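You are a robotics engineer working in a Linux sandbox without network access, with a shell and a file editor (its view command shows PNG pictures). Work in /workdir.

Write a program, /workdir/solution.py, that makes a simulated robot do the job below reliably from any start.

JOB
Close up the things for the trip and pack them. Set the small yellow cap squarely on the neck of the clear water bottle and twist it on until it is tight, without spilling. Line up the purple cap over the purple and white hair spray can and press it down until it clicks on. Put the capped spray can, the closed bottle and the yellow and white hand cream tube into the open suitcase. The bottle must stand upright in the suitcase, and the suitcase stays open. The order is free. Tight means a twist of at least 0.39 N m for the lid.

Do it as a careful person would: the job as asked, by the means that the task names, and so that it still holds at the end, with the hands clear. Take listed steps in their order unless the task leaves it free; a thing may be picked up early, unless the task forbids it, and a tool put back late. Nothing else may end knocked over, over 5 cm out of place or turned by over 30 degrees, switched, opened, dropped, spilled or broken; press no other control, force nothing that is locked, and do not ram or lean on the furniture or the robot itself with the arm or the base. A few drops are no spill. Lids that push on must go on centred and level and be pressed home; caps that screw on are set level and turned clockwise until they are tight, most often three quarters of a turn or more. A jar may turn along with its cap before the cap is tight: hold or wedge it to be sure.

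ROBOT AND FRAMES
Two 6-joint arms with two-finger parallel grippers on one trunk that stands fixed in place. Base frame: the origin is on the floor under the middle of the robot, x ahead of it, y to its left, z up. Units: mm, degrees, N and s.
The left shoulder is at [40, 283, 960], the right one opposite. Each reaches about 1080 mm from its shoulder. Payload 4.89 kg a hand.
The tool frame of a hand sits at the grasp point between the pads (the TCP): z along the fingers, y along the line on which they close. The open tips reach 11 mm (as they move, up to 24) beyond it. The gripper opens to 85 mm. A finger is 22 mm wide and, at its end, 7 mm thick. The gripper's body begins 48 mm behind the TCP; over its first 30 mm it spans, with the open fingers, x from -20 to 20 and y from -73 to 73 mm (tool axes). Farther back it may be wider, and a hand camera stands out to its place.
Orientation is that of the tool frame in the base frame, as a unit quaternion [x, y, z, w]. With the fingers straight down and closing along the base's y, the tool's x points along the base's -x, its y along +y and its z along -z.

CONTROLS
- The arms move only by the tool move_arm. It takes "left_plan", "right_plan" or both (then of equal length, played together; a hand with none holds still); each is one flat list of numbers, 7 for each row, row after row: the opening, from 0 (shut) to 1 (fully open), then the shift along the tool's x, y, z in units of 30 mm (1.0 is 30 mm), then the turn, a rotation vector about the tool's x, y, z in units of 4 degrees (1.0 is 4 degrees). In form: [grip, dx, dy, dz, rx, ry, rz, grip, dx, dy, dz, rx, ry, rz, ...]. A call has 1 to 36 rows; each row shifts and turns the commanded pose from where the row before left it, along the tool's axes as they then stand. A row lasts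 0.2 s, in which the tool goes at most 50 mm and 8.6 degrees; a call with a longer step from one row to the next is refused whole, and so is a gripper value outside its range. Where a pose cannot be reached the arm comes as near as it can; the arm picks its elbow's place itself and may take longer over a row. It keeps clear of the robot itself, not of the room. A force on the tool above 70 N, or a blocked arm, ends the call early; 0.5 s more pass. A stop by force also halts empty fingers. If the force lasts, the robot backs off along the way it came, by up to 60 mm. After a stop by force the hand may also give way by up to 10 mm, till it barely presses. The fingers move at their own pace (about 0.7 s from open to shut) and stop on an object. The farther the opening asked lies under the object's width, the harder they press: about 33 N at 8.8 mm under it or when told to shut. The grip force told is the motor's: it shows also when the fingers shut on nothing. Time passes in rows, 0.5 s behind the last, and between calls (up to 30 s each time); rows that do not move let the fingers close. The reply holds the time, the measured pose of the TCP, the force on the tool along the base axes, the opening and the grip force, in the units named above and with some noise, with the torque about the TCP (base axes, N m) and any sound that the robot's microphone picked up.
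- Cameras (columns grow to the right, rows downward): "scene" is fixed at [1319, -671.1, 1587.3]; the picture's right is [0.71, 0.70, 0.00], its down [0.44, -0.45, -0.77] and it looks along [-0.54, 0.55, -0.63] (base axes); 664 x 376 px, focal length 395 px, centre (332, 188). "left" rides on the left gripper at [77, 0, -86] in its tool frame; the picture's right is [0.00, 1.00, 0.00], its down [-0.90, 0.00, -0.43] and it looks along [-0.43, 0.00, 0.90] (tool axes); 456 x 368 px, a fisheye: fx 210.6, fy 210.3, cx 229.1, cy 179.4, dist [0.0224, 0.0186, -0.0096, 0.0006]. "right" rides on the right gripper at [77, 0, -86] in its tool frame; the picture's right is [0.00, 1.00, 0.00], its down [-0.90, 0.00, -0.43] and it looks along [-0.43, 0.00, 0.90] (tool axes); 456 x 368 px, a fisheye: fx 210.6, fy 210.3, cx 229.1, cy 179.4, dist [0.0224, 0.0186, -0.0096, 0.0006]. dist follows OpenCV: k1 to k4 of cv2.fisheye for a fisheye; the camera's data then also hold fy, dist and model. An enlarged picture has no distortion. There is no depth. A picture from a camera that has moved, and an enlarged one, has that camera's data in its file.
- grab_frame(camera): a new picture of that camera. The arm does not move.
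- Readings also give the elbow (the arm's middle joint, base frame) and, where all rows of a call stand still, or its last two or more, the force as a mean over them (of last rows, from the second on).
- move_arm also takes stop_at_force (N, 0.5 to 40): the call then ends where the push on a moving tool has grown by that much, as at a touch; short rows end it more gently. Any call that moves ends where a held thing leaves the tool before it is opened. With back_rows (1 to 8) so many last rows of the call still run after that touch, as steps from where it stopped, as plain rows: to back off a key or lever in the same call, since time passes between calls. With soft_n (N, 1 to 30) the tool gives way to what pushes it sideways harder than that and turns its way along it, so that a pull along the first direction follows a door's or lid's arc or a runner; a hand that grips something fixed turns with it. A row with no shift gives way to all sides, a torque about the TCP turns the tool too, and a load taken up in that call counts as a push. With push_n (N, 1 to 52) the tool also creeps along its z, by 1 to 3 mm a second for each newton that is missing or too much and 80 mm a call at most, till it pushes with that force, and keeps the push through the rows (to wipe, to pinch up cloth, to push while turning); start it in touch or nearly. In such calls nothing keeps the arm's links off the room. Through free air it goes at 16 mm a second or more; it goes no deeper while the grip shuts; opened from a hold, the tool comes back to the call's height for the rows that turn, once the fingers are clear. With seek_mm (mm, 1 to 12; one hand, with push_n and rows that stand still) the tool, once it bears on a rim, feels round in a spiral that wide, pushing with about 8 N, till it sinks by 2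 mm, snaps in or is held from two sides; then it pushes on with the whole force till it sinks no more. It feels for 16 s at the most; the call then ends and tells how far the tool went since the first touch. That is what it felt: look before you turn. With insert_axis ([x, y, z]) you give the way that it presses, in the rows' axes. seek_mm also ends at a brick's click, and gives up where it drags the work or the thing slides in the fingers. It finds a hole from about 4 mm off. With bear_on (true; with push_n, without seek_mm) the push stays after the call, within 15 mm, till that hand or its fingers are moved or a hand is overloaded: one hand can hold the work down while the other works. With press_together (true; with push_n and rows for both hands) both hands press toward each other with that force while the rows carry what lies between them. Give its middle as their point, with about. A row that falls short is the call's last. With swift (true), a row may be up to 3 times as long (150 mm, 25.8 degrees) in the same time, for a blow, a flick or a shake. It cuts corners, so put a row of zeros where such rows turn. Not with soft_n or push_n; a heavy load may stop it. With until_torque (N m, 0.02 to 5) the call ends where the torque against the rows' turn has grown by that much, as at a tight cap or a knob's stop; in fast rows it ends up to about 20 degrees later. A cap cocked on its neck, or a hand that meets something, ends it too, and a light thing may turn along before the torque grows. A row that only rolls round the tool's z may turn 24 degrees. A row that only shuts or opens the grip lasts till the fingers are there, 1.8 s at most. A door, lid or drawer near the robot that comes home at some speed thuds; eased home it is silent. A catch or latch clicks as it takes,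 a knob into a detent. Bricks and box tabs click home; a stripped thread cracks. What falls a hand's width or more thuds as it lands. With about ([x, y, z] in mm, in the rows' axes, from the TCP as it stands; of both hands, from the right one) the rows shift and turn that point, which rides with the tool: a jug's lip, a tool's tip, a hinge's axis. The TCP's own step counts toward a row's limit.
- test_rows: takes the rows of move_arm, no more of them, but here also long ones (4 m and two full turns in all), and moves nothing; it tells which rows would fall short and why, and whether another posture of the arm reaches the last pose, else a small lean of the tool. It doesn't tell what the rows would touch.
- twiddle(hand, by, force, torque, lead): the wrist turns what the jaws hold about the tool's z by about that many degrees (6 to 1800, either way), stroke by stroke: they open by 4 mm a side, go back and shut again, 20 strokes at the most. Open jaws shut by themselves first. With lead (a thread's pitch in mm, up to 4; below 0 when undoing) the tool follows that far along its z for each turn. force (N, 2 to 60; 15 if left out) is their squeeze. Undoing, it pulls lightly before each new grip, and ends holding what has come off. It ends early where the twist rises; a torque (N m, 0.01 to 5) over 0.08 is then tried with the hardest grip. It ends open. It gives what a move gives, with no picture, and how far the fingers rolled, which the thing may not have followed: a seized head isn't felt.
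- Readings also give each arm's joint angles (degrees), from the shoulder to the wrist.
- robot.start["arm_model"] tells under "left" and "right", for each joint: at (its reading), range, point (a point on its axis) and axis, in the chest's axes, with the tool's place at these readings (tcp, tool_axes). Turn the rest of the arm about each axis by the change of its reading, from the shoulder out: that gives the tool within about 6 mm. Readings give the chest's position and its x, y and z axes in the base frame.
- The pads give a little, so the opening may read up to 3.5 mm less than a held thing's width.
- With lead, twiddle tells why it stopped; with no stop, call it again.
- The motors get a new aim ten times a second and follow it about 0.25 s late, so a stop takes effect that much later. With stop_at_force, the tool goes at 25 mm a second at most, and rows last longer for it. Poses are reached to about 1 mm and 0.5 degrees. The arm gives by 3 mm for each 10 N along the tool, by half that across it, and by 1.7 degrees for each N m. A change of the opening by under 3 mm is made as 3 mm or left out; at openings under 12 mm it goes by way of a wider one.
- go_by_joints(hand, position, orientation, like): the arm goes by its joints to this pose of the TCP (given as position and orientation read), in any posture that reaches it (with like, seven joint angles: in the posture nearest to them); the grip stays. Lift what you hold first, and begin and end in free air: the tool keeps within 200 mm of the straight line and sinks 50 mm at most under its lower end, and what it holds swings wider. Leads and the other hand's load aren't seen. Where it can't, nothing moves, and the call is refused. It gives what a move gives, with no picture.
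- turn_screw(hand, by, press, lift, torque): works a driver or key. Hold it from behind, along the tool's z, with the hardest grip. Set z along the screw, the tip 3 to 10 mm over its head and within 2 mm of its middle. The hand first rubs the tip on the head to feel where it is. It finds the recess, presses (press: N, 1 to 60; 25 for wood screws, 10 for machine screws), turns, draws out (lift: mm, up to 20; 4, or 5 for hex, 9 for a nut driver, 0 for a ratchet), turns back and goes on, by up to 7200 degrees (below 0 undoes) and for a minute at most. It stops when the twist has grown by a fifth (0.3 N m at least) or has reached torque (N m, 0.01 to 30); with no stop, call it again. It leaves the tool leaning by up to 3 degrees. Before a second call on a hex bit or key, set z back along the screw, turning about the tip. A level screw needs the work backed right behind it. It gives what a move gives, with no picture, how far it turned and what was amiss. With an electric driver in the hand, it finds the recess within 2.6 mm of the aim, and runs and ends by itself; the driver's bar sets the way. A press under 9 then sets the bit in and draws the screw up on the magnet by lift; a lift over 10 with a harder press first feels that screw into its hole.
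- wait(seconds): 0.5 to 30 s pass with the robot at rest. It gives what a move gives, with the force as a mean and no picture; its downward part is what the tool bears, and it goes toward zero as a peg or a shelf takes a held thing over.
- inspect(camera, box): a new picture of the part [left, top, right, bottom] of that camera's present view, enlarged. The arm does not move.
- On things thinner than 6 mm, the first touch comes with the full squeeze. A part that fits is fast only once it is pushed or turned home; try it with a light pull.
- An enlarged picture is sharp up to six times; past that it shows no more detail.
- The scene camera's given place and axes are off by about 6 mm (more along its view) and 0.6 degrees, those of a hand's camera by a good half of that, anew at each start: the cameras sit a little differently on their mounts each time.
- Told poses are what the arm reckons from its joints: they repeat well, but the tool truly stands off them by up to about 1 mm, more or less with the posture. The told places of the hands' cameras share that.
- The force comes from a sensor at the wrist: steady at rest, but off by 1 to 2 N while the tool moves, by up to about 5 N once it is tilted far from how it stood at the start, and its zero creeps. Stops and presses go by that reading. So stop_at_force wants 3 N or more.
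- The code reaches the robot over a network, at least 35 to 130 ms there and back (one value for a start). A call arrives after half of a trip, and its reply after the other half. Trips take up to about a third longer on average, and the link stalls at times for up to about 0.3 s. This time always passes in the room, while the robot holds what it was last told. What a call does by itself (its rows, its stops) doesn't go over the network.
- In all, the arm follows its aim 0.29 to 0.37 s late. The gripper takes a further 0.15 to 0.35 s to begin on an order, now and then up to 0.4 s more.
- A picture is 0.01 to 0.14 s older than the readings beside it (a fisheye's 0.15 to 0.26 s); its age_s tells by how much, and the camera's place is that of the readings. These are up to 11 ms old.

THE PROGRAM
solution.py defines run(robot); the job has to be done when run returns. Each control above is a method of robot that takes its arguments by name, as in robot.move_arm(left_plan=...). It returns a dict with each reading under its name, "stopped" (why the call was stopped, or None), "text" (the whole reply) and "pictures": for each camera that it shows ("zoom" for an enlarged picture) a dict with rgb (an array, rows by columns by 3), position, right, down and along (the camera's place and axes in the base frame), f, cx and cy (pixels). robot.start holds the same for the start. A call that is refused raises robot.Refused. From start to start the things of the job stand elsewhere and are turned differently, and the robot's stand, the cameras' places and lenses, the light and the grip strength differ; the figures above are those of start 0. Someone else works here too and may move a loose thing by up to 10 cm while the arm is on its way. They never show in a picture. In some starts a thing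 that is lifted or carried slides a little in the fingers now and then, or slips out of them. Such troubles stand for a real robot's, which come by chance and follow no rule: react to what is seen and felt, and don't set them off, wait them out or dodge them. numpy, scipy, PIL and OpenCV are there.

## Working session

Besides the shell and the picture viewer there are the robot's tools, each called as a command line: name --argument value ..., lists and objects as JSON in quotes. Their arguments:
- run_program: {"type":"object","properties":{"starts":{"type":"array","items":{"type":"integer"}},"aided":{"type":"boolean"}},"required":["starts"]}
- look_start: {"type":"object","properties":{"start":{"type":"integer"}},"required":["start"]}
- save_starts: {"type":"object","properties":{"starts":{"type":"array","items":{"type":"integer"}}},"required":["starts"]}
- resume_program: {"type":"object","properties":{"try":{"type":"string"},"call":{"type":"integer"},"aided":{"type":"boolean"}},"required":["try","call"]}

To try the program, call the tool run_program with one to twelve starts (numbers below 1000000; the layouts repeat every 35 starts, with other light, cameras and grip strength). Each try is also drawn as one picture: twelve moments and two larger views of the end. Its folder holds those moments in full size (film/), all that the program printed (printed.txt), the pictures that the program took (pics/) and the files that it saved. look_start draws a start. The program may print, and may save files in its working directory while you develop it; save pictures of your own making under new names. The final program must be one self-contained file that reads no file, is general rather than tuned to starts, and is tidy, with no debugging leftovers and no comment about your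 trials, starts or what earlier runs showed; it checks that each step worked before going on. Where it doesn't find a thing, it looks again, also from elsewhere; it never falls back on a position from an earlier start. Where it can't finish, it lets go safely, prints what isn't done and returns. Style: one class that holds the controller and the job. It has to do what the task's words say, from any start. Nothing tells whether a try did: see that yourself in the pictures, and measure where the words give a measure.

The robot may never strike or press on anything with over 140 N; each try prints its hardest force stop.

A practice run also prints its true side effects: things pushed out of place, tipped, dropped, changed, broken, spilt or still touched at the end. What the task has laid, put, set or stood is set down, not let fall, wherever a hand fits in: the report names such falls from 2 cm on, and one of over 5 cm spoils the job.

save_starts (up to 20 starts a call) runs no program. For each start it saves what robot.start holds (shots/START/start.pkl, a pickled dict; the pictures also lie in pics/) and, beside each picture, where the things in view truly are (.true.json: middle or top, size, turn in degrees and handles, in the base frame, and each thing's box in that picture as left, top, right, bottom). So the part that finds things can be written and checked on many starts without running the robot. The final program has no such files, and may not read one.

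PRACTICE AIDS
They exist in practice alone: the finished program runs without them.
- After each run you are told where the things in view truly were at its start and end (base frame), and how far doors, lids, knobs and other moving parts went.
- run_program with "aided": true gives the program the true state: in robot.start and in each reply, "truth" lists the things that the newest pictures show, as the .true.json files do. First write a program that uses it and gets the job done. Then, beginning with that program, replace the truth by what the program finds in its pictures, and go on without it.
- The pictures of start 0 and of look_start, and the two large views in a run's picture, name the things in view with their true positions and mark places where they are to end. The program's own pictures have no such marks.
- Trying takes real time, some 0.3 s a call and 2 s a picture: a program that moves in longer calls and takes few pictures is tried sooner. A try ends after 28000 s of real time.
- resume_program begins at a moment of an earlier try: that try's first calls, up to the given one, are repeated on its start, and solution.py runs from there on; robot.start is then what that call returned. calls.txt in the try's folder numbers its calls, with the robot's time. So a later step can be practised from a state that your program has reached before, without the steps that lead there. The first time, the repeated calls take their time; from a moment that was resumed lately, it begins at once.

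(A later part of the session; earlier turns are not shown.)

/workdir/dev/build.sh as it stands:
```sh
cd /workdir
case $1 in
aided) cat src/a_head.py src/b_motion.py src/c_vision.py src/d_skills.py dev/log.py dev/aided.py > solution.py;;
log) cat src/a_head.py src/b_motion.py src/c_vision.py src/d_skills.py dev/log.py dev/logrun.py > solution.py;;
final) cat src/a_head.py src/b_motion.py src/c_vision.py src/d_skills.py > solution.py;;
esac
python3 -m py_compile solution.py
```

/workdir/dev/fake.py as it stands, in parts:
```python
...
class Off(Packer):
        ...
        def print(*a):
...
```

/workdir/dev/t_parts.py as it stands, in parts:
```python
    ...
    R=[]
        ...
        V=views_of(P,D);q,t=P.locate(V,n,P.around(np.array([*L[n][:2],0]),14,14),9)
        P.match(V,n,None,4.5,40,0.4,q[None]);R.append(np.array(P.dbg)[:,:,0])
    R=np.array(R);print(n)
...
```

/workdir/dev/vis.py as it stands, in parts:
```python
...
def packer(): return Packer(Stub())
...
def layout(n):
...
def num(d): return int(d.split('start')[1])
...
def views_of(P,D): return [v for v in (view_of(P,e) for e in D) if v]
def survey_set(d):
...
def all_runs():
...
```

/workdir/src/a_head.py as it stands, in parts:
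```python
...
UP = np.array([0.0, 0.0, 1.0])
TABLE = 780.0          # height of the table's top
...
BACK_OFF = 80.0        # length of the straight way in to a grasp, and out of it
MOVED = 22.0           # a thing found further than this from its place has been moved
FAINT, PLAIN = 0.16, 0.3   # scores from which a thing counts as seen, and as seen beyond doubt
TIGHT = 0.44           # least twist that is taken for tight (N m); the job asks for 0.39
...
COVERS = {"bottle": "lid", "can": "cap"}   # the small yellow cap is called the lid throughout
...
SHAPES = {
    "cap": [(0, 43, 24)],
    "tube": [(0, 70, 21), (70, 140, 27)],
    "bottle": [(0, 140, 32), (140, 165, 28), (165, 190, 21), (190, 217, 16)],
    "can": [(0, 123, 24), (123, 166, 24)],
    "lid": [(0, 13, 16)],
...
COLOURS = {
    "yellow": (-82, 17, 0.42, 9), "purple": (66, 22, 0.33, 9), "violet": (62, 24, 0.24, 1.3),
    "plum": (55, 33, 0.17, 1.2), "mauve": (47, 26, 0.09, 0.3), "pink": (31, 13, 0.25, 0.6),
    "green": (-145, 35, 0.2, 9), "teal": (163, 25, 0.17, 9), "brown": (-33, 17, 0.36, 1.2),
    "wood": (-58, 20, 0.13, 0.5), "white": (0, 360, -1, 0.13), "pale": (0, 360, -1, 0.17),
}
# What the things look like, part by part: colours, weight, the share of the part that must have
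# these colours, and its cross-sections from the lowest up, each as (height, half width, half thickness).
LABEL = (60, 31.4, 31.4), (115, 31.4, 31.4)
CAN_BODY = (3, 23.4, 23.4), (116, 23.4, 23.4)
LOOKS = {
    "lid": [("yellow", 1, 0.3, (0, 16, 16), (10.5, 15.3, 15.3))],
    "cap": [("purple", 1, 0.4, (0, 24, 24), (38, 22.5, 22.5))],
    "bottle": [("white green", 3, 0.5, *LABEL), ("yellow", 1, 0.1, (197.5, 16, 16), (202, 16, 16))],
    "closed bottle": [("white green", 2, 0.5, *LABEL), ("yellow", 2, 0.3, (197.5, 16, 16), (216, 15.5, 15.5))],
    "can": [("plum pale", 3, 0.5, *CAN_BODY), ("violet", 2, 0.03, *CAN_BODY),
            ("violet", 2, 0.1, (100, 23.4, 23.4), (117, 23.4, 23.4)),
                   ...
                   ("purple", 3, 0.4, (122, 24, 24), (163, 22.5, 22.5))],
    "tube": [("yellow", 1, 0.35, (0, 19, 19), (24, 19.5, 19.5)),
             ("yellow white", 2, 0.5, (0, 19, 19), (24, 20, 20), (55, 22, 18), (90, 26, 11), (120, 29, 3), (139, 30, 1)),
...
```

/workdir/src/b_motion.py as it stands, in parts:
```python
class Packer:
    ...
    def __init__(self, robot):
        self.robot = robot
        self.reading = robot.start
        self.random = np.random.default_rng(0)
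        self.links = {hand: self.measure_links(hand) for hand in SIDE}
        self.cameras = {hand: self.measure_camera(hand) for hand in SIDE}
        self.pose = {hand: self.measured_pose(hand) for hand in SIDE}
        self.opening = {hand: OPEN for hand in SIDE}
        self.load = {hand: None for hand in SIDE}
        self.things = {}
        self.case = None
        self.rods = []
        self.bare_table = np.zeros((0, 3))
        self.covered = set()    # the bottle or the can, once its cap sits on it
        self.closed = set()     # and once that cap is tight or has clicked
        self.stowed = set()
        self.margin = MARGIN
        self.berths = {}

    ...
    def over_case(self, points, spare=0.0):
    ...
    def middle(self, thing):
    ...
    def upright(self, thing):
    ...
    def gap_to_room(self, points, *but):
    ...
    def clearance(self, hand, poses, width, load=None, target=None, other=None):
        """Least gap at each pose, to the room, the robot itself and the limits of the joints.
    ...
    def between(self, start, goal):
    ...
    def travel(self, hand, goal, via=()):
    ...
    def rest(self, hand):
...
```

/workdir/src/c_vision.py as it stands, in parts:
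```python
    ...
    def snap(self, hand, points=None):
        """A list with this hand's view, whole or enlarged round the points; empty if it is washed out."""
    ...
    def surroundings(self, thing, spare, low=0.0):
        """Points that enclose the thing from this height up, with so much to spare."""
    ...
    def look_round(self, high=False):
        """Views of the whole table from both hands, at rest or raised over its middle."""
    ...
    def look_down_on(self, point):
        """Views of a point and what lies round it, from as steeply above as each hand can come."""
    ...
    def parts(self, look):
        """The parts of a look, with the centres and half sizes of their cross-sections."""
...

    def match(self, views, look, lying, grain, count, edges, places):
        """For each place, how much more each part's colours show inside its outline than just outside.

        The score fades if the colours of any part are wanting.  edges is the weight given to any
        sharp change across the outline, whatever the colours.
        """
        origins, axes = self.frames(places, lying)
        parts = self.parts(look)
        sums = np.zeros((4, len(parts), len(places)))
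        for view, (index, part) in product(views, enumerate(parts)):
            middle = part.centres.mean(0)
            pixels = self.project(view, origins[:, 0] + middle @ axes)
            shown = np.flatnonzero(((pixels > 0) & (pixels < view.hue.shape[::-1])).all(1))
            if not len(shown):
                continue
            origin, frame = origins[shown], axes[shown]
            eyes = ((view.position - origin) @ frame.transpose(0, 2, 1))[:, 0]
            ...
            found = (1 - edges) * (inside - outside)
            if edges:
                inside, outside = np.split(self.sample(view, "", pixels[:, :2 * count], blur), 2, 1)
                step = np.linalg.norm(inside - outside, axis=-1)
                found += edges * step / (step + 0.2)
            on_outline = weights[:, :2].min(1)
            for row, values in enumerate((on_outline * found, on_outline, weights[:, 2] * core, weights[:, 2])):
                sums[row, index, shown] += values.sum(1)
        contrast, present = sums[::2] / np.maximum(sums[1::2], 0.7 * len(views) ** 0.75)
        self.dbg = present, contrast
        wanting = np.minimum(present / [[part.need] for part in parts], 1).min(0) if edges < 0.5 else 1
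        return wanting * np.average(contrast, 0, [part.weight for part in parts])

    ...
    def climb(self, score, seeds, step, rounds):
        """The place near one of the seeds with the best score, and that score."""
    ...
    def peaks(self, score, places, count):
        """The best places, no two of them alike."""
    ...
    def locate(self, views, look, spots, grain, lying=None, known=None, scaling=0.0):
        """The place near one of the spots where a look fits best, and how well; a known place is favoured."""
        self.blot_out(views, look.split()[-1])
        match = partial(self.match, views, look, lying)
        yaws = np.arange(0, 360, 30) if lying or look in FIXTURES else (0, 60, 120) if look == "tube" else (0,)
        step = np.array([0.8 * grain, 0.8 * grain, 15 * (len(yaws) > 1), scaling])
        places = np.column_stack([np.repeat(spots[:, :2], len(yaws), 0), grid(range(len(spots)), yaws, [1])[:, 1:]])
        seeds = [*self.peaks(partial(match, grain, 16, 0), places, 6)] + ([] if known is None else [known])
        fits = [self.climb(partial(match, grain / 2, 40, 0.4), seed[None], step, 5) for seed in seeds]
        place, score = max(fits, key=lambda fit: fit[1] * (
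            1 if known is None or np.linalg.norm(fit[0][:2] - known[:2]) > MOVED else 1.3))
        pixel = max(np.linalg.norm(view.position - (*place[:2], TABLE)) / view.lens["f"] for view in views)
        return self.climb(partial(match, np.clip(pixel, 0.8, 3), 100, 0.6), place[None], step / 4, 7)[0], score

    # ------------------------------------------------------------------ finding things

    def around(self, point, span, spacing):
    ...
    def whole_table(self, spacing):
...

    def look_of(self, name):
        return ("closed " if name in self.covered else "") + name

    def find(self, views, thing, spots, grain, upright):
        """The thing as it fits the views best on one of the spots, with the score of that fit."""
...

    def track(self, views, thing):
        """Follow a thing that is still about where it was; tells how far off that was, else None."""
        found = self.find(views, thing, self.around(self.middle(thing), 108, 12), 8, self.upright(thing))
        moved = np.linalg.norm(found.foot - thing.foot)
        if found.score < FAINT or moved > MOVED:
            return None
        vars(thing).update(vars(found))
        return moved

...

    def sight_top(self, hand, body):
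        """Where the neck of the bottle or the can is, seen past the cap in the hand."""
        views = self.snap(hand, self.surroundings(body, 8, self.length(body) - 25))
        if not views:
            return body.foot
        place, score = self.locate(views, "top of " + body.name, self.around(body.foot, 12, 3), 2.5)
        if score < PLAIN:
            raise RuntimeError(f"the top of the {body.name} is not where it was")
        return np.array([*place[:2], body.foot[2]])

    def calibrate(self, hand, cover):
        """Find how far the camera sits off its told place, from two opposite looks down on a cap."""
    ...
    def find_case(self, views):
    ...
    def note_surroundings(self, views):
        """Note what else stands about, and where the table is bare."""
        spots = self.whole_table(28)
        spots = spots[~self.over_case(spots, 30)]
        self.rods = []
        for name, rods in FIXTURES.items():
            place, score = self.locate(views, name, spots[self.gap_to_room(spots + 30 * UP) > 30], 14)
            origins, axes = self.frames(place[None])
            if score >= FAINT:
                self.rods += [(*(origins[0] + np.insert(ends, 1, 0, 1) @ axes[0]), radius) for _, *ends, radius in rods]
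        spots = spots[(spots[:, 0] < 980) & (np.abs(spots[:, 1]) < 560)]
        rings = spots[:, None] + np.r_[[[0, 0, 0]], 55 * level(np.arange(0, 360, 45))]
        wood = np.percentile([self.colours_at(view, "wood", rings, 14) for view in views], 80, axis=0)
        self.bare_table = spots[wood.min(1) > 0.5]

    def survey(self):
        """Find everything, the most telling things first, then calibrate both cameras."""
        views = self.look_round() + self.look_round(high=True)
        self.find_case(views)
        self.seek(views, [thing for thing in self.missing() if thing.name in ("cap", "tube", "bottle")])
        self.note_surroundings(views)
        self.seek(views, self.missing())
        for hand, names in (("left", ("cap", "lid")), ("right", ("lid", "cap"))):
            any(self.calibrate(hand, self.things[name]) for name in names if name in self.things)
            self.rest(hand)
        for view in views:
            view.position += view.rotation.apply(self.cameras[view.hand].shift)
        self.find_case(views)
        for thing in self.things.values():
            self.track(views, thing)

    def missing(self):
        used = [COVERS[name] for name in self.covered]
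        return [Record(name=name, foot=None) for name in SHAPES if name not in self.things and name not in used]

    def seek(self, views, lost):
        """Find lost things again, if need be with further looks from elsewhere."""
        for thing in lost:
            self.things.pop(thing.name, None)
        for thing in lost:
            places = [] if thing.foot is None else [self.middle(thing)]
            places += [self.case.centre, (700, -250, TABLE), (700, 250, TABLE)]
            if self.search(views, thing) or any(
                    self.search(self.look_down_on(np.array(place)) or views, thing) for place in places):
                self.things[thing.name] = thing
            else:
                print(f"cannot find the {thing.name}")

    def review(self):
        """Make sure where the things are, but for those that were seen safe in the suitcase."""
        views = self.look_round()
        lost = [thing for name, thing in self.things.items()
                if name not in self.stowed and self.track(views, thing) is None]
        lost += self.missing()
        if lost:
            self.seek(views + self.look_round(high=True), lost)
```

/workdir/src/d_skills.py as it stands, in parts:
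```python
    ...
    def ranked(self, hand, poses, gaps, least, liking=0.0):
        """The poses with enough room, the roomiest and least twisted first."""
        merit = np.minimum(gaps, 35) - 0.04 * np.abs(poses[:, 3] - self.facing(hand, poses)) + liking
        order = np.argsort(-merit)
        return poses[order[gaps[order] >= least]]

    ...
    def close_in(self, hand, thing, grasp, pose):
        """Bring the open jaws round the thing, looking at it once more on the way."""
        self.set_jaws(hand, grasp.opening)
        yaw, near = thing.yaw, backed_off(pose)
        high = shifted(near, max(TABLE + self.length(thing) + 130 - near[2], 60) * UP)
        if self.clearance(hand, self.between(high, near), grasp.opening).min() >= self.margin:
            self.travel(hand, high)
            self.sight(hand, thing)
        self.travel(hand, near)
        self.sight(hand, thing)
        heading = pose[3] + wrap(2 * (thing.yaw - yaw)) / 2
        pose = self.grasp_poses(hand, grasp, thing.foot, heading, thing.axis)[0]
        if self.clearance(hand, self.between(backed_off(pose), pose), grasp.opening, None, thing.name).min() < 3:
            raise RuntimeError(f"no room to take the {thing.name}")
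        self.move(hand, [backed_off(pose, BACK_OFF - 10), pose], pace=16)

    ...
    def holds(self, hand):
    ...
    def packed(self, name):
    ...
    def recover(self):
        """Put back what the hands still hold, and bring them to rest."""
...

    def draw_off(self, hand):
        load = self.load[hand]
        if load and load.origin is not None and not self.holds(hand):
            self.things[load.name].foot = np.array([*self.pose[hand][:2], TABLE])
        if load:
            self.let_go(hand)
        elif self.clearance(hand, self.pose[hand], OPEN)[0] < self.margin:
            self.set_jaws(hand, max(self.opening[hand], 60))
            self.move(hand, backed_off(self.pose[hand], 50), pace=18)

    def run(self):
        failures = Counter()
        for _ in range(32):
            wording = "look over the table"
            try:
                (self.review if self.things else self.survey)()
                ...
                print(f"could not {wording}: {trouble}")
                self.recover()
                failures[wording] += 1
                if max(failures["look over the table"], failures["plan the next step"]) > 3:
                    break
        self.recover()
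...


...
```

View /workdir/view/a.png

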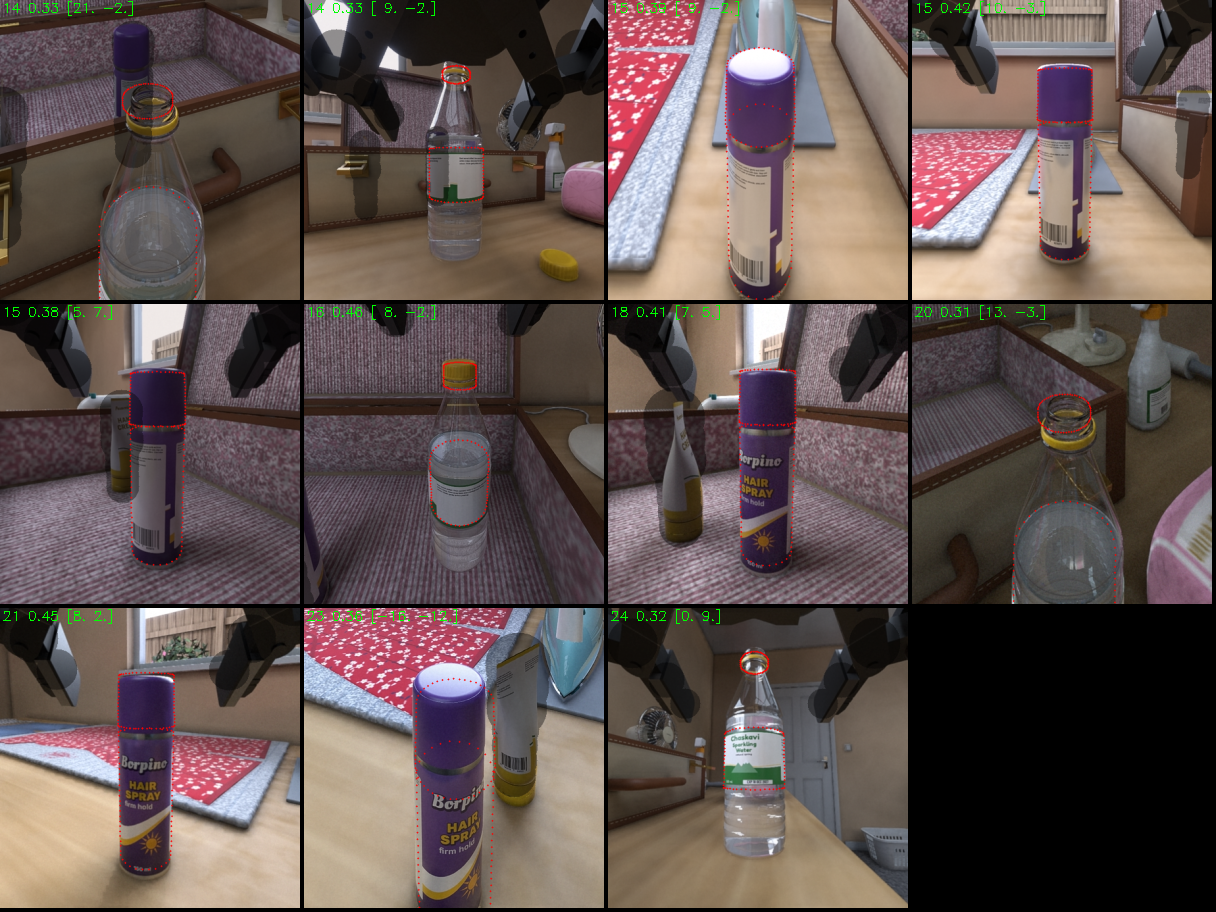

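```bash
cd /workdir && python3 - <<'E'
p='src/c_vision.py';s=open(p).read()
s=s.replace('''    def match(self, views, look, lying, grain, count, edges, places):
        """For each place, how much more each part's colours show inside its outline than just outside.

        The score fades if the colours of any part are wanting.  edges is the weight given to any
        sharp change across the outline, whatever the colours.
        """''','''    def match(self, views, look, lying, grain, count, places, edges=0.4, strict="all"):
        """For each place, how much more each part's colours show inside its outline than just outside.

        edges is the weight given to any sharp change across the outline, whatever the colours.  The
        score fades if a part lacks its colours; strict tells which parts count so: "all", "seen" or none.
        """''')
old=s[s.index("        contrast, present = sums[::2]"):s.index("        return wanting *")]
new='''        enough, needs = 0.7 * len(views) ** 0.75, np.array([[part.need] for part in parts])
        if strict == "seen":
            sums[2] += needs * np.maximum(enough - sums[3], 0)
        contrast, present = sums[::2] / np.maximum(sums[1::2], enough)
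        wanting = np.minimum(present / needs, 1).min(0) if strict else 1
'''
s=s.replace(old,new)
old=s[s.index("        seeds = [*self.peaks(partial(match, grain, 16"):s.index("    # ------------------------------------------------------------------ finding things")]
new='''        seeds = self.peaks(partial(match, grain, 16, edges=0), places, 6)
        place, score = max((self.climb(partial(match, grain / 2, 40), seed[None], step, 5) for seed in seeds),
                           key=lambda fit: fit[1])
        if known is not None:
            nearby, nearby_score = self.climb(partial(match, grain / 2, 40, strict="seen"), known[None], step, 5)
            if 1.1 * nearby_score >= score:
                place, score = nearby, nearby_score
        pixel = max(np.linalg.norm(view.position - (*place[:2], TABLE)) / view.lens["f"] for view in views)
        fine = partial(match, np.clip(pixel, 0.8, 3), 100, edges=0.6, strict=None)
        return self.climb(fine, place[None], step / 4, 7)[0], score

'''
s=s.replace(old,new)
old=s[s.index("    def track(self"):s.index("    def sight_top(self")]
new='''    def find_any_way(self, views, thing, spots, grain):
        """The thing standing or fallen, whichever fits better."""
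        standing = self.find(views, thing, spots, grain, True)
        fallen = self.find(views, thing, spots[::2], 1.3 * grain, False)
        return fallen if fallen.score > 1.1 * standing.score else standing

    def track(self, views, thing):
        """Tells whether the thing is still about where it was, and if so corrects its place."""
        if views:
            found = self.find(views, thing, self.around(self.middle(thing), 108, 12), 8, self.upright(thing))
            if found.score < FAINT or np.linalg.norm(found.foot - thing.foot) > MOVED:
                return False
            vars(thing).update(vars(found))
        return True

    def sight(self, hand, thing, earlier=()):
        """Check from close by that a thing is in its place, and refine that with the earlier views.

        An alarm is not heeded where the looks from elsewhere have twice shown it to be false.
        """
        views = self.snap(hand, self.surroundings(thing, 22))
        if self.track(views, thing):
            if views and earlier:
                self.track(views + earlier, thing)
            return views
        self.alarms.append((thing.name, thing.foot))
        if sum(name == thing.name and np.linalg.norm(foot - thing.foot) < 10 for name, foot in self.alarms) < 3:
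            raise RuntimeError(f"the {thing.name} is not where it was")
        return []

'''
s=s.replace(old,new)
old=s[s.index("    def survey(self"):]
new='''    def survey(self):
        """Find everything, the most telling things first, then calibrate both cameras."""
        views = self.look_round() + self.look_round(high=True)
        self.find_case(views)
        spots = self.whole_table(14)
        for thing in self.missing():
            if thing.name == "can":
                self.note_surroundings(views)
            found = self.find(views, thing, spots[self.within_reach(spots)], 9, True)
            if found.score >= PLAIN:
                self.things[thing.name] = found
        self.seek(views, self.missing())
        for hand, names in (("left", ("cap", "lid")), ("right", ("lid", "cap"))):
            any(self.calibrate(hand, self.things[name]) for name in names if name in self.things)
            self.rest(hand)
        for view in views:
            view.position += view.rotation.apply(self.cameras[view.hand].shift)
        self.find_case(views)
        for thing in self.things.values():
            self.track(views, thing)

    def missing(self):
        used = [COVERS[name] for name in self.covered]
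        return [Record(name=name, foot=None) for name in SHAPES if name not in self.things and name not in used]

    def hunt(self, views, thing):
        """Seek a thing all over the table, with further looks from elsewhere; each guess is checked from close by."""
        spots = self.whole_table(14)
        places = [] if thing.foot is None else [self.middle(thing)]
        for place in [None, *places, self.case.centre, (700, -250, TABLE), (700, 250, TABLE)]:
            if place is not None:
                views = self.look_down_on(np.array(place)) or views
            guess = self.find_any_way(views, thing, spots, 9)
            if guess.score >= 0.7 * FAINT:
                close = self.look_down_on(self.middle(guess)) or views
                found = self.find_any_way(close, thing, self.around(self.middle(guess), 64, 8), 6)
                if found.score >= PLAIN:
                    return found
                spots = spots[np.linalg.norm((spots - self.middle(guess))[:, :2], axis=1) > 40]
        return None

    def seek(self, views, lost):
        """Find lost things again.  One that went into the suitcase and shows nowhere else is still there."""
        for thing in lost:
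            self.things.pop(thing.name, None)
        for thing in lost:
            found = self.hunt(views, thing)
            if found or thing.foot is not None and self.over_case(thing.foot):
                self.things[thing.name] = found or thing
            if not found:
                print(f"cannot see the {thing.name}")

    def review(self):
        """Make sure where the things are, but for those that were already seen safe in the suitcase."""
        views = self.look_round()
        lost = [thing for name, thing in self.things.items() if name not in self.stowed and not self.track(
            self.look_down_on(self.middle(thing)) if self.packed(name) else views, thing)]
        lost += self.missing()
        if lost:
            self.seek(views + self.look_round(high=True), lost)
        self.stowed = {name for name in self.things if self.packed(name)}
'''
s=s.replace(old,new)
s=s.replace('''    def look_of(self''','''    def within_reach(self, spots):
        return (spots[:, 0] < 1000) & (np.abs(spots[:, 1]) < 560)

    def look_of(self''')
s=s.replace("spots = spots[(spots[:, 0] < 980) & (np.abs(spots[:, 1]) < 560)]","spots = spots[self.within_reach(spots)]")
open(p,'w').write(s)

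p='src/a_head.py';s=open(p).read()
s=s.replace("MOVED = 22.0 ","MOVED = 25.0 ").replace("FAINT, PLAIN = 0.16, 0.3  ","FAINT, PLAIN = 0.14, 0.22 ")
s=s.replace("        self.stowed = set()\n","        self.stowed = set()     # seen safe in the suitcase\n        self.alarms = []\n        self.setbacks = 0\n")
open(p,'w').write(s)

p='src/d_skills.py';s=open(p).read()
s=s.replace('''        order = np.argsort(-merit)
''','''        order = np.argsort(-merit - self.random.uniform(0, 3 * min(self.setbacks, 4), len(merit)))
''')
s=s.replace('''        """The poses with enough room, the roomiest and least twisted first."""''','''        """The poses with enough room, the roomiest and least twisted first; setbacks shake that order."""''')
s=s.replace('''        if self.clearance(hand, self.between(high, near), grasp.opening).min() >= self.margin:
            self.travel(hand, high)
            self.sight(hand, thing)
        self.travel(hand, near)
        self.sight(hand, thing)
''','''        high[4] -= np.clip(high[4] - 20, 0, 25)
        views = []
        if self.clearance(hand, self.between(high, near), grasp.opening).min() >= self.margin:
            self.travel(hand, high)
            views = self.sight(hand, thing)
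        self.travel(hand, near)
        self.sight(hand, thing, views)
''')
s=s.replace('''        self.sight(hand, thing)
        if self.over_case(thing.foot) and thing.name != "bottle":
            self.stowed.add(thing.name)
''','')
s=s.replace('''                self.recover()
                failures[wording] += 1
''','''                self.recover()
                failures[wording] += 1
                self.setbacks += 1
''')
s=s.replace('''    def draw_off(self, hand):
        load = self.load[hand]
        if load and load.origin is not None and not self.holds(hand):
''','''    def draw_off(self, hand):
        load = self.load[hand]
        if load and load.origin is not None and not self.holds(hand):
            self.stowed.clear()
''')
open(p,'w').write(s)
E
grep -n "PLAIN" src/*.py | cut -c1-140; sed -i 's/P.match(V,n,None,4.5,40,0.4,/P.match(V,n,None,4.5,40,/' dev/t_parts.py; bash dev/build.sh log
```

```text
src/a_head.py:27:FAINT, PLAIN = 0.14, 0.22  # scores from which a thing counts as seen, and as seen beyond doubt
src/c_vision.py:364:        if score < PLAIN:
src/c_vision.py:381:            if score < PLAIN:
src/c_vision.py:430:            if found.score >= PLAIN:
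src/c_vision.py:457:                if found.score >= PLAIN:
```

run_program --starts '[0,1,2,3,5,6]' --aided true

```text
start 0: the program crashed; ended at 49 s after 28 calls; force stops 0; side effects: none; picture: runs/020_start0/film.png
truly, at the start (base frame, mm): water bottle middle [717.0, -141.0, 886.0], turned 151.0 degrees; hair spray can middle [696.0, 76.0, 857.0], turned -143.0 degrees; weekend case top [1100.0, -250.0, 786.0], turned 0.0 degrees; hand cream tube middle [755.0, 448.0, 850.0], turned -97.0 degrees; hair spray button middle [696.0, 76.0, 931.0], slid to -0.0 (shut 0.0, open 3.0); lid middle [740.0, -280.0, 786.0], turned 0.0 degrees
truly, at the end (base frame, mm): water bottle middle [717.0, -141.0, 886.0], turned 151.0 degrees; hair spray can middle [696.0, 76.0, 857.0], turned -143.0 degrees; weekend case top [1100.0, -250.0, 786.0], turned 0.0 degrees; hand cream tube middle [755.0, 448.0, 850.0], turned -97.0 degrees
truly, parts that move: hair spray button slides from 0 (shut) to 3 (open) mm: -0 at the start, -0 to -0 on the way, -0 at the end; left hasp turns from 0 (shut) to 100 (open) degrees: 100 at the start, 100 to 100 on the way, 100 at the end; right hasp turns from 0 (shut) to 100 (open) degrees: 100 at the start, 100 to 100 on the way, 100 at the end; right table drawer slides from 0 (shut) to 340 (open) mm: -0 at the start, -0 to -0 on the way, -0 at the end
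Traceback (most recent call last):
  File "solution.py", line 1547, in run
    try: Logged(Spy(robot)).run()
         ~~~~~~~~~~~~~~~~~~~~~~^^
  File "solution.py", line 1466, in run
    wording, action = self.choose(sorted(steps, key=lambda step: failures[step.wording]))
                      ~~~~~~~~~~~^^^^^^^^^^^^^^^^^^^^^^^^^^^^^^^^^^^^^^^^^^^^^^^^^^^^^^^^
  File "solution.py", line 1543, in choose
    t=time.time();r=super().choose(steps);log(f'  planned in {time.time()-t:.1f}s');return r
                    ~~~~~~~~~~~~~~^^^^^^^
  File "solution.py", line 1399, in choose
    plans = {name: planner(self.things[name]) for name, planner in step.needs.items()}
                   ~~~~~~~^^^^^^^^^^^^^^^^^^^
  File "solution.py", line 1098, in plan_packing
    picks = self.pick_poses(hand, thing, grasp, least)
  File "solution.py", line 1039, in pick_poses
    return self.ranked(hand, poses, gaps, least, -askew)
           ~~~~~~~~~~~^^^^^^^^^^^^^^^^^^^^^^^^^^^^^^^^^^
  File "solution.py", line 1029, in ranked
    order = np.argsort(-merit - self.random.uniform(0, 3 * min(self.setbacks, 4), len(merit)))
                                                               ^^^^^^^^^^^^^
AttributeError: 'Logged' object has no attribute 'setbacks'

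start 1: the program did not end by itself; ended at 16 s after 18 calls; force stops 0; side effects: none; picture: runs/020_start1/film.png
truly, at the start (base frame, mm): water bottle middle [671.0, -195.0, 886.0], turned 88.0 degrees; hair spray can middle [692.0, 244.0, 857.0], turned 71.0 degrees; weekend case top [1050.0, -250.0, 786.0], turned 0.0 degrees; hand cream tube middle [757.0, 340.0, 850.0], turned -140.0 degrees; hair spray button middle [692.0, 244.0, 931.0], slid to -0.0 (shut 0.0, open 3.0); lid middle [690.0, -280.0, 786.0], turned 0.0 degrees; lid middle [710.0, -20.0, 801.0], turned 0.0 degrees
truly, at the end (base frame, mm): water bottle middle [671.0, -195.0, 886.0], turned 88.0 degrees; hair spray can middle [692.0, 244.0, 857.0], turned 71.0 degrees; weekend case top [1050.0, -250.0, 786.0], turned 0.0 degrees; hand cream tube middle [757.0, 340.0, 850.0], turned -140.0 degrees; hair spray button middle [692.0, 244.0, 931.0], slid to -0.0 (shut 0.0, open 3.0)
truly, parts that move: hair spray button slides from 0 (shut) to 3 (open) mm: -0 at the start, -0 to -0 on the way, -0 at the end

start 2: the program crashed; ended at 72 s after 28 calls; force stops 0; side effects: none; picture: runs/020_start2/film.png
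truly, at the start (base frame, mm): water bottle middle [772.0, -223.0, 886.0], turned -51.0 degrees; hair spray can middle [637.0, -26.0, 857.0], turned -60.0 degrees; weekend case top [1050.0, -200.0, 786.0], turned 0.0 degrees; hand cream tube middle [665.0, 378.0, 850.0], turned -69.0 degrees; hair spray button middle [637.0, -26.0, 931.0], slid to -0.0 (shut 0.0, open 3.0)
truly, at the end (base frame, mm): water bottle middle [772.0, -223.0, 886.0], turned -51.0 degrees; hair spray can middle [637.0, -26.0, 857.0], turned -60.0 degrees; weekend case top [1050.0, -200.0, 786.0], turned 0.0 degrees; hand cream tube middle [665.0, 378.0, 850.0], turned -69.0 degrees
truly, parts that move: hair spray button slides from 0 (shut) to 3 (open) mm: -0 at the start, -0 to -0 on the way, -0 at the end; left hasp turns from 0 (shut) to 100 (open) degrees: 100 at the start, 100 to 100 on the way, 100 at the end; right hasp turns from 0 (shut) to 100 (open) degrees: 100 at the start, 100 to 100 on the way, 100 at the end
Traceback (most recent call last):
  File "solution.py", line 1547, in run
    try: Logged(Spy(robot)).run()
         ~~~~~~~~~~~~~~~~~~~~~~^^
  File "solution.py", line 1466, in run
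    wording, action = self.choose(sorted(steps, key=lambda step: failures[step.wording]))
                      ~~~~~~~~~~~^^^^^^^^^^^^^^^^^^^^^^^^^^^^^^^^^^^^^^^^^^^^^^^^^^^^^^^^
  File "solution.py", line 1543, in choose
    t=time.time();r=super().choose(steps);log(f'  planned in {time.time()-t:.1f}s');return r
                    ~~~~~~~~~~~~~~^^^^^^^
  File "solution.py", line 1399, in choose
    plans = {name: planner(self.things[name]) for name, planner in step.needs.items()}
                   ~~~~~~~^^^^^^^^^^^^^^^^^^^
  File "solution.py", line 1098, in plan_packing
    picks = self.pick_poses(hand, thing, grasp, least)
  File "solution.py", line 1039, in pick_poses
    return self.ranked(hand, poses, gaps, least, -askew)
           ~~~~~~~~~~~^^^^^^^^^^^^^^^^^^^^^^^^^^^^^^^^^^
  File "solution.py", line 1029, in ranked
    order = np.argsort(-merit - self.random.uniform(0, 3 * min(self.setbacks, 4), len(merit)))
                                                               ^^^^^^^^^^^^^
AttributeError: 'Logged' object has no attribute 'setbacks'

start 3: the program crashed; ended at 176 s after 80 calls; force stops 0; side effects: none; picture: runs/020_start3/film.png
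truly, at the start (base frame, mm): water bottle middle [701.0, -104.0, 886.0], turned -124.0 degrees; hair spray can middle [908.0, 111.0, 857.0], turned 51.0 degrees; weekend case top [1100.0, -250.0, 786.0], turned 0.0 degrees; hand cream tube middle [744.0, 479.0, 850.0], turned -165.0 degrees
truly, at the end (base frame, mm): water bottle middle [701.0, -104.0, 886.0], turned -124.0 degrees; hair spray can middle [908.0, 111.0, 857.0], turned 51.0 degrees; weekend case top [1100.0, -250.0, 786.0], turned 0.0 degrees; hand cream tube middle [744.0, 479.0, 850.0], turned -165.0 degrees
truly, parts that move: hair spray button slides from 0 (shut) to 3 (open) mm: -0 at the start, -0 to -0 on the way, -0 at the end; left hasp turns from 0 (shut) to 100 (open) degrees: 100 at the start, 100 to 100 on the way, 100 at the end; right hasp turns from 0 (shut) to 100 (open) degrees: 100 at the start, 100 to 100 on the way, 100 at the end; iron heat dial turns from 0 (shut) to 270 (open) degrees: 0 at the start, 0 to 0 on the way, 0 at the end; case lid turns from 0 (shut) to 102 (open) degrees: 102 at the start, 102 to 102 on the way, 102 at the end; desk fan vanes turns from 0 (shut) to 180 (open) degrees: 0 at the start, 0 to 0 on the way, 0 at the end; desk fan speed dial turns from 0 (shut) to 120 (open) degrees: 0 at the start, 0 to 0 on the way, 0 at the end; lint roller drum turns from 0 (shut) to 360 (open) degrees: 0 at the start, 0 to 0 on the way, 0 at the end
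cannot see the can
Traceback (most recent call last):
  File "solution.py", line 1547, in run
    try: Logged(Spy(robot)).run()
         ~~~~~~~~~~~~~~~~~~~~~~^^
  File "solution.py", line 1466, in run
    wording, action = self.choose(sorted(steps, key=lambda step: failures[step.wording]))
                      ~~~~~~~~~~~^^^^^^^^^^^^^^^^^^^^^^^^^^^^^^^^^^^^^^^^^^^^^^^^^^^^^^^^
  File "solution.py", line 1543, in choose
    t=time.time();r=super().choose(steps);log(f'  planned in {time.time()-t:.1f}s');return r
                    ~~~~~~~~~~~~~~^^^^^^^
  File "solution.py", line 1399, in choose
    plans = {name: planner(self.things[name]) for name, planner in step.needs.items()}
                   ~~~~~~~^^^^^^^^^^^^^^^^^^^
  File "solution.py", line 1098, in plan_packing
    picks = self.pick_poses(hand, thing, grasp, least)
  File "solution.py", line 1039, in pick_poses
    return self.ranked(hand, poses, gaps, least, -askew)
           ~~~~~~~~~~~^^^^^^^^^^^^^^^^^^^^^^^^^^^^^^^^^^
  File "solution.py", line 1029, in ranked
    order = np.argsort(-merit - self.random.uniform(0, 3 * min(self.setbacks, 4), len(merit)))
                                                               ^^^^^^^^^^^^^
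AttributeError: 'Logged' object has no attribute 'setbacks'

start 5: the program did not end by itself; ended at 16 s after 18 calls; force stops 0; side effects: none; picture: runs/020_start5/film.png
truly, at the start (base frame, mm): water bottle middle [732.0, -49.0, 886.0], turned 107.0 degrees; hair spray can middle [712.0, 114.0, 857.0], turned -82.0 degrees; weekend case top [1100.0, -200.0, 786.0], turned 0.0 degrees; hand cream tube middle [681.0, 323.0, 850.0], turned -156.0 degrees; hair spray button middle [712.0, 114.0, 931.0], slid to -0.0 (shut 0.0, open 3.0); lid middle [740.0, -230.0, 786.0], turned 0.0 degrees
truly, at the end (base frame, mm): water bottle middle [732.0, -49.0, 886.0], turned 107.0 degrees; hair spray can middle [712.0, 114.0, 857.0], turned -82.0 degrees; weekend case top [1100.0, -200.0, 786.0], turned 0.0 degrees; hand cream tube middle [681.0, 323.0, 850.0], turned -156.0 degrees
truly, parts that move: hair spray button slides from 0 (shut) to 3 (open) mm: -0 at the start, -0 to -0 on the way, -0 at the end

start 6: the program crashed; ended at 77 s after 28 calls; force stops 0; side effects: none; picture: runs/020_start6/film.png
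truly, at the start (base frame, mm): water bottle middle [777.0, -208.0, 886.0], turned -79.0 degrees; hair spray can middle [686.0, 102.0, 857.0], turned -114.0 degrees; weekend case top [1050.0, -250.0, 786.0], turned 0.0 degrees; hand cream tube middle [630.0, 421.0, 850.0], turned -170.0 degrees; hair spray button middle [686.0, 102.0, 931.0], slid to -0.0 (shut 0.0, open 3.0); lid middle [690.0, -280.0, 786.0], turned 0.0 degrees
truly, at the end (base frame, mm): water bottle middle [777.0, -208.0, 886.0], turned -79.0 degrees; hair spray can middle [686.0, 102.0, 857.0], turned -114.0 degrees; weekend case top [1050.0, -250.0, 786.0], turned 0.0 degrees; hand cream tube middle [630.0, 421.0, 850.0], turned -170.0 degrees; hair spray button middle [686.0, 102.0, 931.0], slid to -0.0 (shut 0.0, open 3.0)
truly, parts that move: hair spray button slides from 0 (shut) to 3 (open) mm: -0 at the start, -0 to -0 on the way, -0 at the end; left hasp turns from 0 (shut) to 100 (open) degrees: 100 at the start, 100 to 100 on the way, 100 at the end; right hasp turns from 0 (shut) to 100 (open) degrees: 100 at the start, 100 to 100 on the way, 100 at the end; right table drawer slides from 0 (shut) to 340 (open) mm: -0 at the start, -0 to -0 on the way, -0 at the end
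Traceback (most recent call last):
  File "solution.py", line 1547, in run
    try: Logged(Spy(robot)).run()
         ~~~~~~~~~~~~~~~~~~~~~~^^
  File "solution.py", line 1466, in run
    wording, action = self.choose(sorted(steps, key=lambda step: failures[step.wording]))
                      ~~~~~~~~~~~^^^^^^^^^^^^^^^^^^^^^^^^^^^^^^^^^^^^^^^^^^^^^^^^^^^^^^^^
  File "solution.py", line 1543, in choose
    t=time.time();r=super().choose(steps);log(f'  planned in {time.time()-t:.1f}s');return r
                    ~~~~~~~~~~~~~~^^^^^^^
  File "solution.py", line 1399, in choose
    plans = {name: planner(self.things[name]) for name, planner in step.needs.items()}
                   ~~~~~~~^^^^^^^^^^^^^^^^^^^
  File "solution.py", line 1098, in plan_packing
    picks = self.pick_poses(hand, thing, grasp, least)
  File "solution.py", line 1039, in pick_poses
    return self.ranked(hand, poses, gaps, least, -askew)
           ~~~~~~~~~~~^^^^^^^^^^^^^^^^^^^^^^^^^^^^^^^^^^
  File "solution.py", line 1029, in ranked
    order = np.argsort(-merit - self.random.uniform(0, 3 * min(self.setbacks, 4), len(merit)))
                                                               ^^^^^^^^^^^^^
AttributeError: 'Logged' object has no attribute 'setbacks'
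```

```bash
cd /workdir; grep -n "self.stowed = set()" src/*.py; cat runs/020_start1/printed.txt | tail -3; tail -4 runs/020_start1/log.txt | cut -c1-150; tail -3 runs/020_start5/log.txt | cut -c1-150; dmesg 2>/dev/null | tail -3; cat /sys/fs/cgroup/memory.events /sys/fs/cgroup/memory.max /sys/fs/cgroup/memory.peak 2>/dev/null; grep -v "^    #" runs/020_start3/log.txt | cut -c1-140
```

```text
src/b_motion.py:19:        self.stowed = set()
  locate wash bag s=0.35 [ 750.36 -524.31  271.59    1.  ] 
  locate mister s=0.27 [ 966.66 -645.74  290.9     1.  ] 
  find can v12 s=0.25 at [696. 247. 863.] yaw 0 moved -1.0 err=[4.  2.8] tilt=0
  find lid v12 s=0.46 at [ 690. -283.  786.] yaw 0 moved -1.0 err=[-0.4 -3. ] tilt=0
  locate iron s=0.27 [ 1.18902e+03  1.70200e+02 -2.80000e-01  1.00000e+00] 
  locate wash bag s=0.32 [ 805.26 -478.46   91.72    1.  ] 
  locate mister s=0.29 [ 1.02311e+03 -5.99220e+02  2.90480e+02  1.00000e+00] 
  case [1099.7 -259.3  780. ] -0.1 bare 0 shift [array([0., 0., 0.]), array([0., 0., 0.])]
  find cap v12 s=0.42 at [757. -27. 802.] yaw 0 moved -1.0 
  find tube v12 s=0.35 at [745. 474. 850.] yaw 12 moved -1.0 err=[ 1.1 -5.1] tilt=0 yaw=-165.0
  find bottle v12 s=0.30 at [ 696. -110.  888.] yaw 0 moved -1.0 err=[-4.6 -6.1] tilt=0
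  locate iron s=0.24 [1.18511e+03 1.06510e+02 1.22000e+00 1.00000e+00] 
  locate wash bag s=0.30 [ 790.26 -527.     88.97    1.  ] 
  locate mister s=0.26 [ 1.0125e+03 -6.5690e+02  2.9053e+02  1.0000e+00] 
  find can v12 s=0.18 at [904. 105. 863.] yaw 0 moved -1.0 err=[-4. -6.] tilt=0
  find lid v12 s=0.47 at [ 737. -285.  786.] yaw 0 moved -1.0 
  find can v12 s=0.18 at [904. 105. 863.] yaw 0 moved -1.0 err=[-4. -6.] tilt=0
  find can v12 LYING s=0.18 at [ 852. -601.  804.] yaw 269 moved -1.0 err=[ -56.  -711.9] tilt=0
  find can v4 s=0.20 at [908. 105. 863.] yaw 0 moved -1.0 err=[-0.2 -5.8] tilt=0
  find can v4 LYING s=0.13 at [949. 106. 804.] yaw 180 moved -1.0 err=[41.2 -4.7] tilt=0
  find can v4 s=0.13 at [1071. -460.  869.] yaw 0 moved -1.0 err=[ 162.6 -570.7] tilt=0
  find can v4 LYING s=0.18 at [1248. -716.  804.] yaw 180 moved -1.0 err=[ 340.1 -826.6] tilt=0
  find can v2 s=0.00 at [1175. -788.  863.] yaw 0 moved -1.0 err=[ 267.2 -899.5] tilt=0
  find can v2 LYING s=0.00 at [1216. -671.  804.] yaw 32 moved -1.0 err=[ 308.4 -782.5] tilt=0
  find can v4 s=0.09 at [1020. -467.  869.] yaw 0 moved -1.0 err=[ 111.7 -578.3] tilt=0
  find can v4 LYING s=0.13 at [1108.  -25.  810.] yaw 143 moved -1.0 err=[ 199.7 -136.3] tilt=0
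  find can v4 s=0.05 at [1183.  -40.  869.] yaw 0 moved -1.0 err=[ 275.3 -151.2] tilt=0
  find can v4 LYING s=0.05 at [1147.  -55.  810.] yaw 323 moved -1.0 err=[ 238.6 -166.1] tilt=0
  find can v4 s=0.12 at [895. 120. 863.] yaw 0 moved -1.0 err=[-12.9   9.1] tilt=0
  find can v4 LYING s=0.18 at [947.  72. 804.] yaw 126 moved -1.0 err=[ 38.8 -39.1] tilt=0
  find can v4 s=0.19 at [910. 107. 863.] yaw 0 moved -1.0 err=[ 1.9 -4.4] tilt=0
  find can v4 LYING s=0.15 at [965. 111. 804.] yaw 3 moved -1.0 err=[57.3 -0.3] tilt=0
cannot see the can
  locate cap s=0.52 [765.06 -20.28   0.     1.01] err=[ 5.1 -0.3] tilt=0
  locate cap s=0.59 [754.94 -19.85   0.     1.01] err=[-5.1  0.1] tilt=0
  locate lid s=0.68 [ 741.69 -278.05    0.      1.02] err=[1.7 1.9] tilt=0
  locate lid s=0.72 [ 739.61 -280.21    0.      1.03] err=[-0.4 -0.2] tilt=0
  case [1091.3 -252.7  780. ] 0.1 bare 211 shift [array([0.7, 4.7, 4.1]), array([-0.9,  1. ,  4.7])]
  find cap v12 s=0.58 at [759. -22. 802.] yaw 0 moved 2.6 err=[-1.3 -2.5] tilt=0
  find tube v12 s=0.31 at [747. 477. 850.] yaw 9 moved 3.3 err=[ 2.9 -2.3] tilt=0 yaw=-165.0
  find bottle v12 s=0.27 at [ 699. -106.  888.] yaw 0 moved 5.0 err=[-1.5 -2.2] tilt=0
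  find lid v12 s=0.48 at [ 737. -282.  786.] yaw 0 moved 5.2 err=[-3.5 -2.4] tilt=0
```

```bash
cd /workdir && python3 - <<'E'
p='src/b_motion.py';s=open(p).read()
s=s.replace("        self.stowed = set()\n","        self.stowed = set()     # seen safe in the suitcase\n        self.alarms = []\n        self.setbacks = 0\n")
open(p,'w').write(s)
E
cat > dev/t_survey.py <<'E'
from vis import *
import resource
d=sys.argv[1];P=packer();V=views_of(P,survey_set(d));t=time.time()
def rep(x):print(x,f'{time.time()-t:.1f}s',resource.getrusage(0).ru_maxrss//1024,'MB')
rep('start');P.find_case(V);rep('case');G=P.whole_table(14)
for th in P.missing():
    if th.name=='can':P.note_surroundings(V);rep('fix')
    P.things[th.name]=f=P.find(V,th,G[P.within_reach(G)],9,True);rep((f.name,round(f.score,2)))
P.find_any_way(V,P.things['tube'],G,9);rep('any')
E
python3 dev/t_survey.py runs/019_start1; free -m; nproc
```

```text
start 0.0s 163 MB
case 1.2s 225 MB
('cap', np.float64(0.47)) 1.8s 331 MB
('tube', np.float64(0.18)) 5.3s 473 MB
('bottle', np.float64(0.22)) 6.4s 556 MB
fix 17.3s 768 MB
('can', np.float64(0.22)) 19.3s 833 MB
('lid', np.float64(0.44)) 19.7s 860 MB
any 32.9s 898 MB
               total        used        free      shared  buff/cache   available
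Mem:            3984         355        3519          13         333        3629
Swap:              0           0           0
2
```

```bash
cd /workdir && python3 - <<'E'
p='src/c_vision.py';s=open(p).read()
s=s.replace('''        return self.climb(fine, place[None], step / 4, 7)[0], score
''','''        place = self.climb(fine, place[None], step / 4, 7)[0]
        for view in views:
            view.maps.clear()
        return place, score
''')
s=s.replace('''                if found.score >= PLAIN:
                    return found
''','''                agreed = np.linalg.norm(found.foot - guess.foot) < 15 and guess.score >= FAINT
                if found.score >= (FAINT if agreed else PLAIN):
                    return found
''')
open(p,'w').write(s)
E
python3 dev/t_survey.py runs/019_start1 | tail -1
cat > dev/t_var.py <<'E'
from vis import *
S=[]
for d in all_runs():
    if d[5:8]=='020' and num(d)<5:continue
    S.append((d,survey_set(d)))
def test(n):
    R=[]
    for d,D in S:
        P=packer();L=layout(num(d));P.case=Record(centre=np.array([*L['case'][:2],780.]),yaw=L['case'][2])
        P.things={k:thing(k,L) for k in ('cap','tube','bottle') if k!=n}
        V=views_of(P,D);G=P.whole_table(14);G=G[P.within_reach(G)];G=G[P.gap_to_room(G+12*UP,n)>12];G=G[np.linalg.norm(G[:,:2]-L[n][:2],axis=1)>70]
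        p,f=P.locate(V,n,G,9);q,t=P.locate(V,n,P.around(np.array([*L[n][:2],0]),14,14),9)
        R.append((t,f,np.linalg.norm(q[:2]-L[n][:2])))
    R=np.array(R);print('  true ',*(f'{v:2.0f}' for v in R[:,0]*100),'\n  false',*(f'{v:2.0f}' for v in R[:,1]*100),' minratio %.2f'%(R[:,0]/R[:,1]).min(),'err %.1f'%R[:,2].mean(),flush=True)
if __name__=='__main__':
  COLOURS['grey']=(0,360,-1,0.17)
  body=CAN_BODY;band=((104,23.4,23.4),(118,23.4,23.4));btn=((141,12,12),(158,10.2,10.2));foot=((0,23.4,23.4),(14,23.4,23.4));sh=((120,23,23),(143,16,16),(158,10,10))
  V_=[LOOKS['can'],
     [("plum pale",3,.5,*body),("violet",0,.08,*body),("violet",0,.05,*band),("white",1,.4,*btn)],
     [("plum pale",2,.5,*body),("violet",1,.08,*body),("plum",1,.1,*foot),("white",1,.4,*btn),("pale",1,.5,*sh)],
     [("plum pale",3,.6,*body),("plum",1,.15,*body),("violet",0,.08,*body),("white",2,.5,*btn)]]
  for i,v in list(enumerate(V_))[int(sys.argv[1])::2]:
    LOOKS['can']=v;print(i);test('can')
E
time (OMP_NUM_THREADS=1 python3 dev/t_var.py 0 > /tmp/a.txt 2>&1 &  OMP_NUM_THREADS=1 python3 dev/t_var.py 1 > /tmp/b.txt 2>&1; wait); cat /tmp/a.txt /tmp/b.txt
```

```text
any 35.1s 375 MB
0
  true  27 25 36 30 21 20 28 23 29 29 25 28 24 22 30 23 34 18 28 
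  false 11  3 12 14 10  4  8  8  9 13 11 11  5 11 11  5  3 12 12  minratio 1.60 err 5.6
2
  true  27 24 38 34 21 19 29 23 30 30 26 30 24 25 31 21 36 17 30 
  false 13  6 11  5 11 13  5 14 10 14 13 12  7 13 11 12  2 12 13  minratio 1.39 err 5.2
1
  true  26 31 47 37 22 25 37 25 34 31 28 35 27 25 36 26 43 21 34 
  false 13  3 11 16 13  3  4  4  6 15  9 13  3 14 11  5  2 13 13  minratio 1.53 err 5.6
3
  true  26 27 41 35 21 23 34 24 33 30 27 32 26 26 34 29 40 20 32 
  false 13  5 11 14 14 11  5 15  8 15 12 13  6 14 11  9  3 13 14  minratio 1.50 err 5.5
real	2m2.545s
user	3m46.216s
sys	0m6.532s
```

```bash
cd /workdir && python3 - <<'E'
p='src/a_head.py';s=open(p).read()
old=s[s.index('    "can": [("plum pale"'):s.index('    "tube": [("yellow", 1')]
new='''    "can": [("plum pale", 3, 0.5, *CAN_BODY), ("violet", 0, 0.08, *CAN_BODY),
            ("white", 1, 0.4, (141, 12, 12), (158, 10.2, 10.2))],
    "closed can": [("plum pale", 2, 0.5, *CAN_BODY), ("purple", 3, 0.4, (122, 24, 24), (163, 22.5, 22.5))],
'''
s=s.replace(old,new)
s=s.replace("# these colours, and its cross-sections from the lowest up, each as (height, half width, half thickness).\n","# these colours, and its cross-sections from the lowest up, each as (height, half width, half thickness).\n# A part without weight serves only to tell the thing from others.\n")
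open(p,'w').write(s)
p='src/c_vision.py';s=open(p).read()
s=s.replace("        parts = self.parts(look)\n        sums","        parts = [part for part in self.parts(look) if part.weight or strict == \"all\"]\n        sums")
open(p,'w').write(s)
E
sed -i 's/V_=\[LOOKS\[.can.\],/V_=[LOOKS["can"]];X=[/' dev/t_var.py; (OMP_NUM_THREADS=1 python3 dev/t_var.py 0 > /tmp/a.txt 2>&1 & OMP_NUM_THREADS=1 python3 dev/t_near.py 1 > /tmp/b.txt 2>&1; wait); cat /tmp/a.txt; grep -A3 "can" /tmp/b.txt; bash dev/build.sh log; python3 -m pyflakes solution.py 2>&1 | head
```

```text
0
  true  26 31 47 37 22 25 37 27 34 31 28 35 27 25 36 32 43 21 34 
  false 13  7 11 16 13 14  7 15  9 15 16 13  8 14 11 13  3 13 13  minratio 1.53 err 5.7
can 
  true  46 47 30 
  false 14 28 23 
  err    4  2  1
--
closed can 
  true  42 51 41 41 52 47 39 45 63 63 
  false 24 33 22 25 29 37 19 30  0 21 
  err    9 11  3  6  4  9  1  1  4  4
closed can in case 
  true  40 38 37 42 38 
  false 33 27 34 31  9 
  err   10  6  2  3  2
python3.13: No module named pyflakes
```

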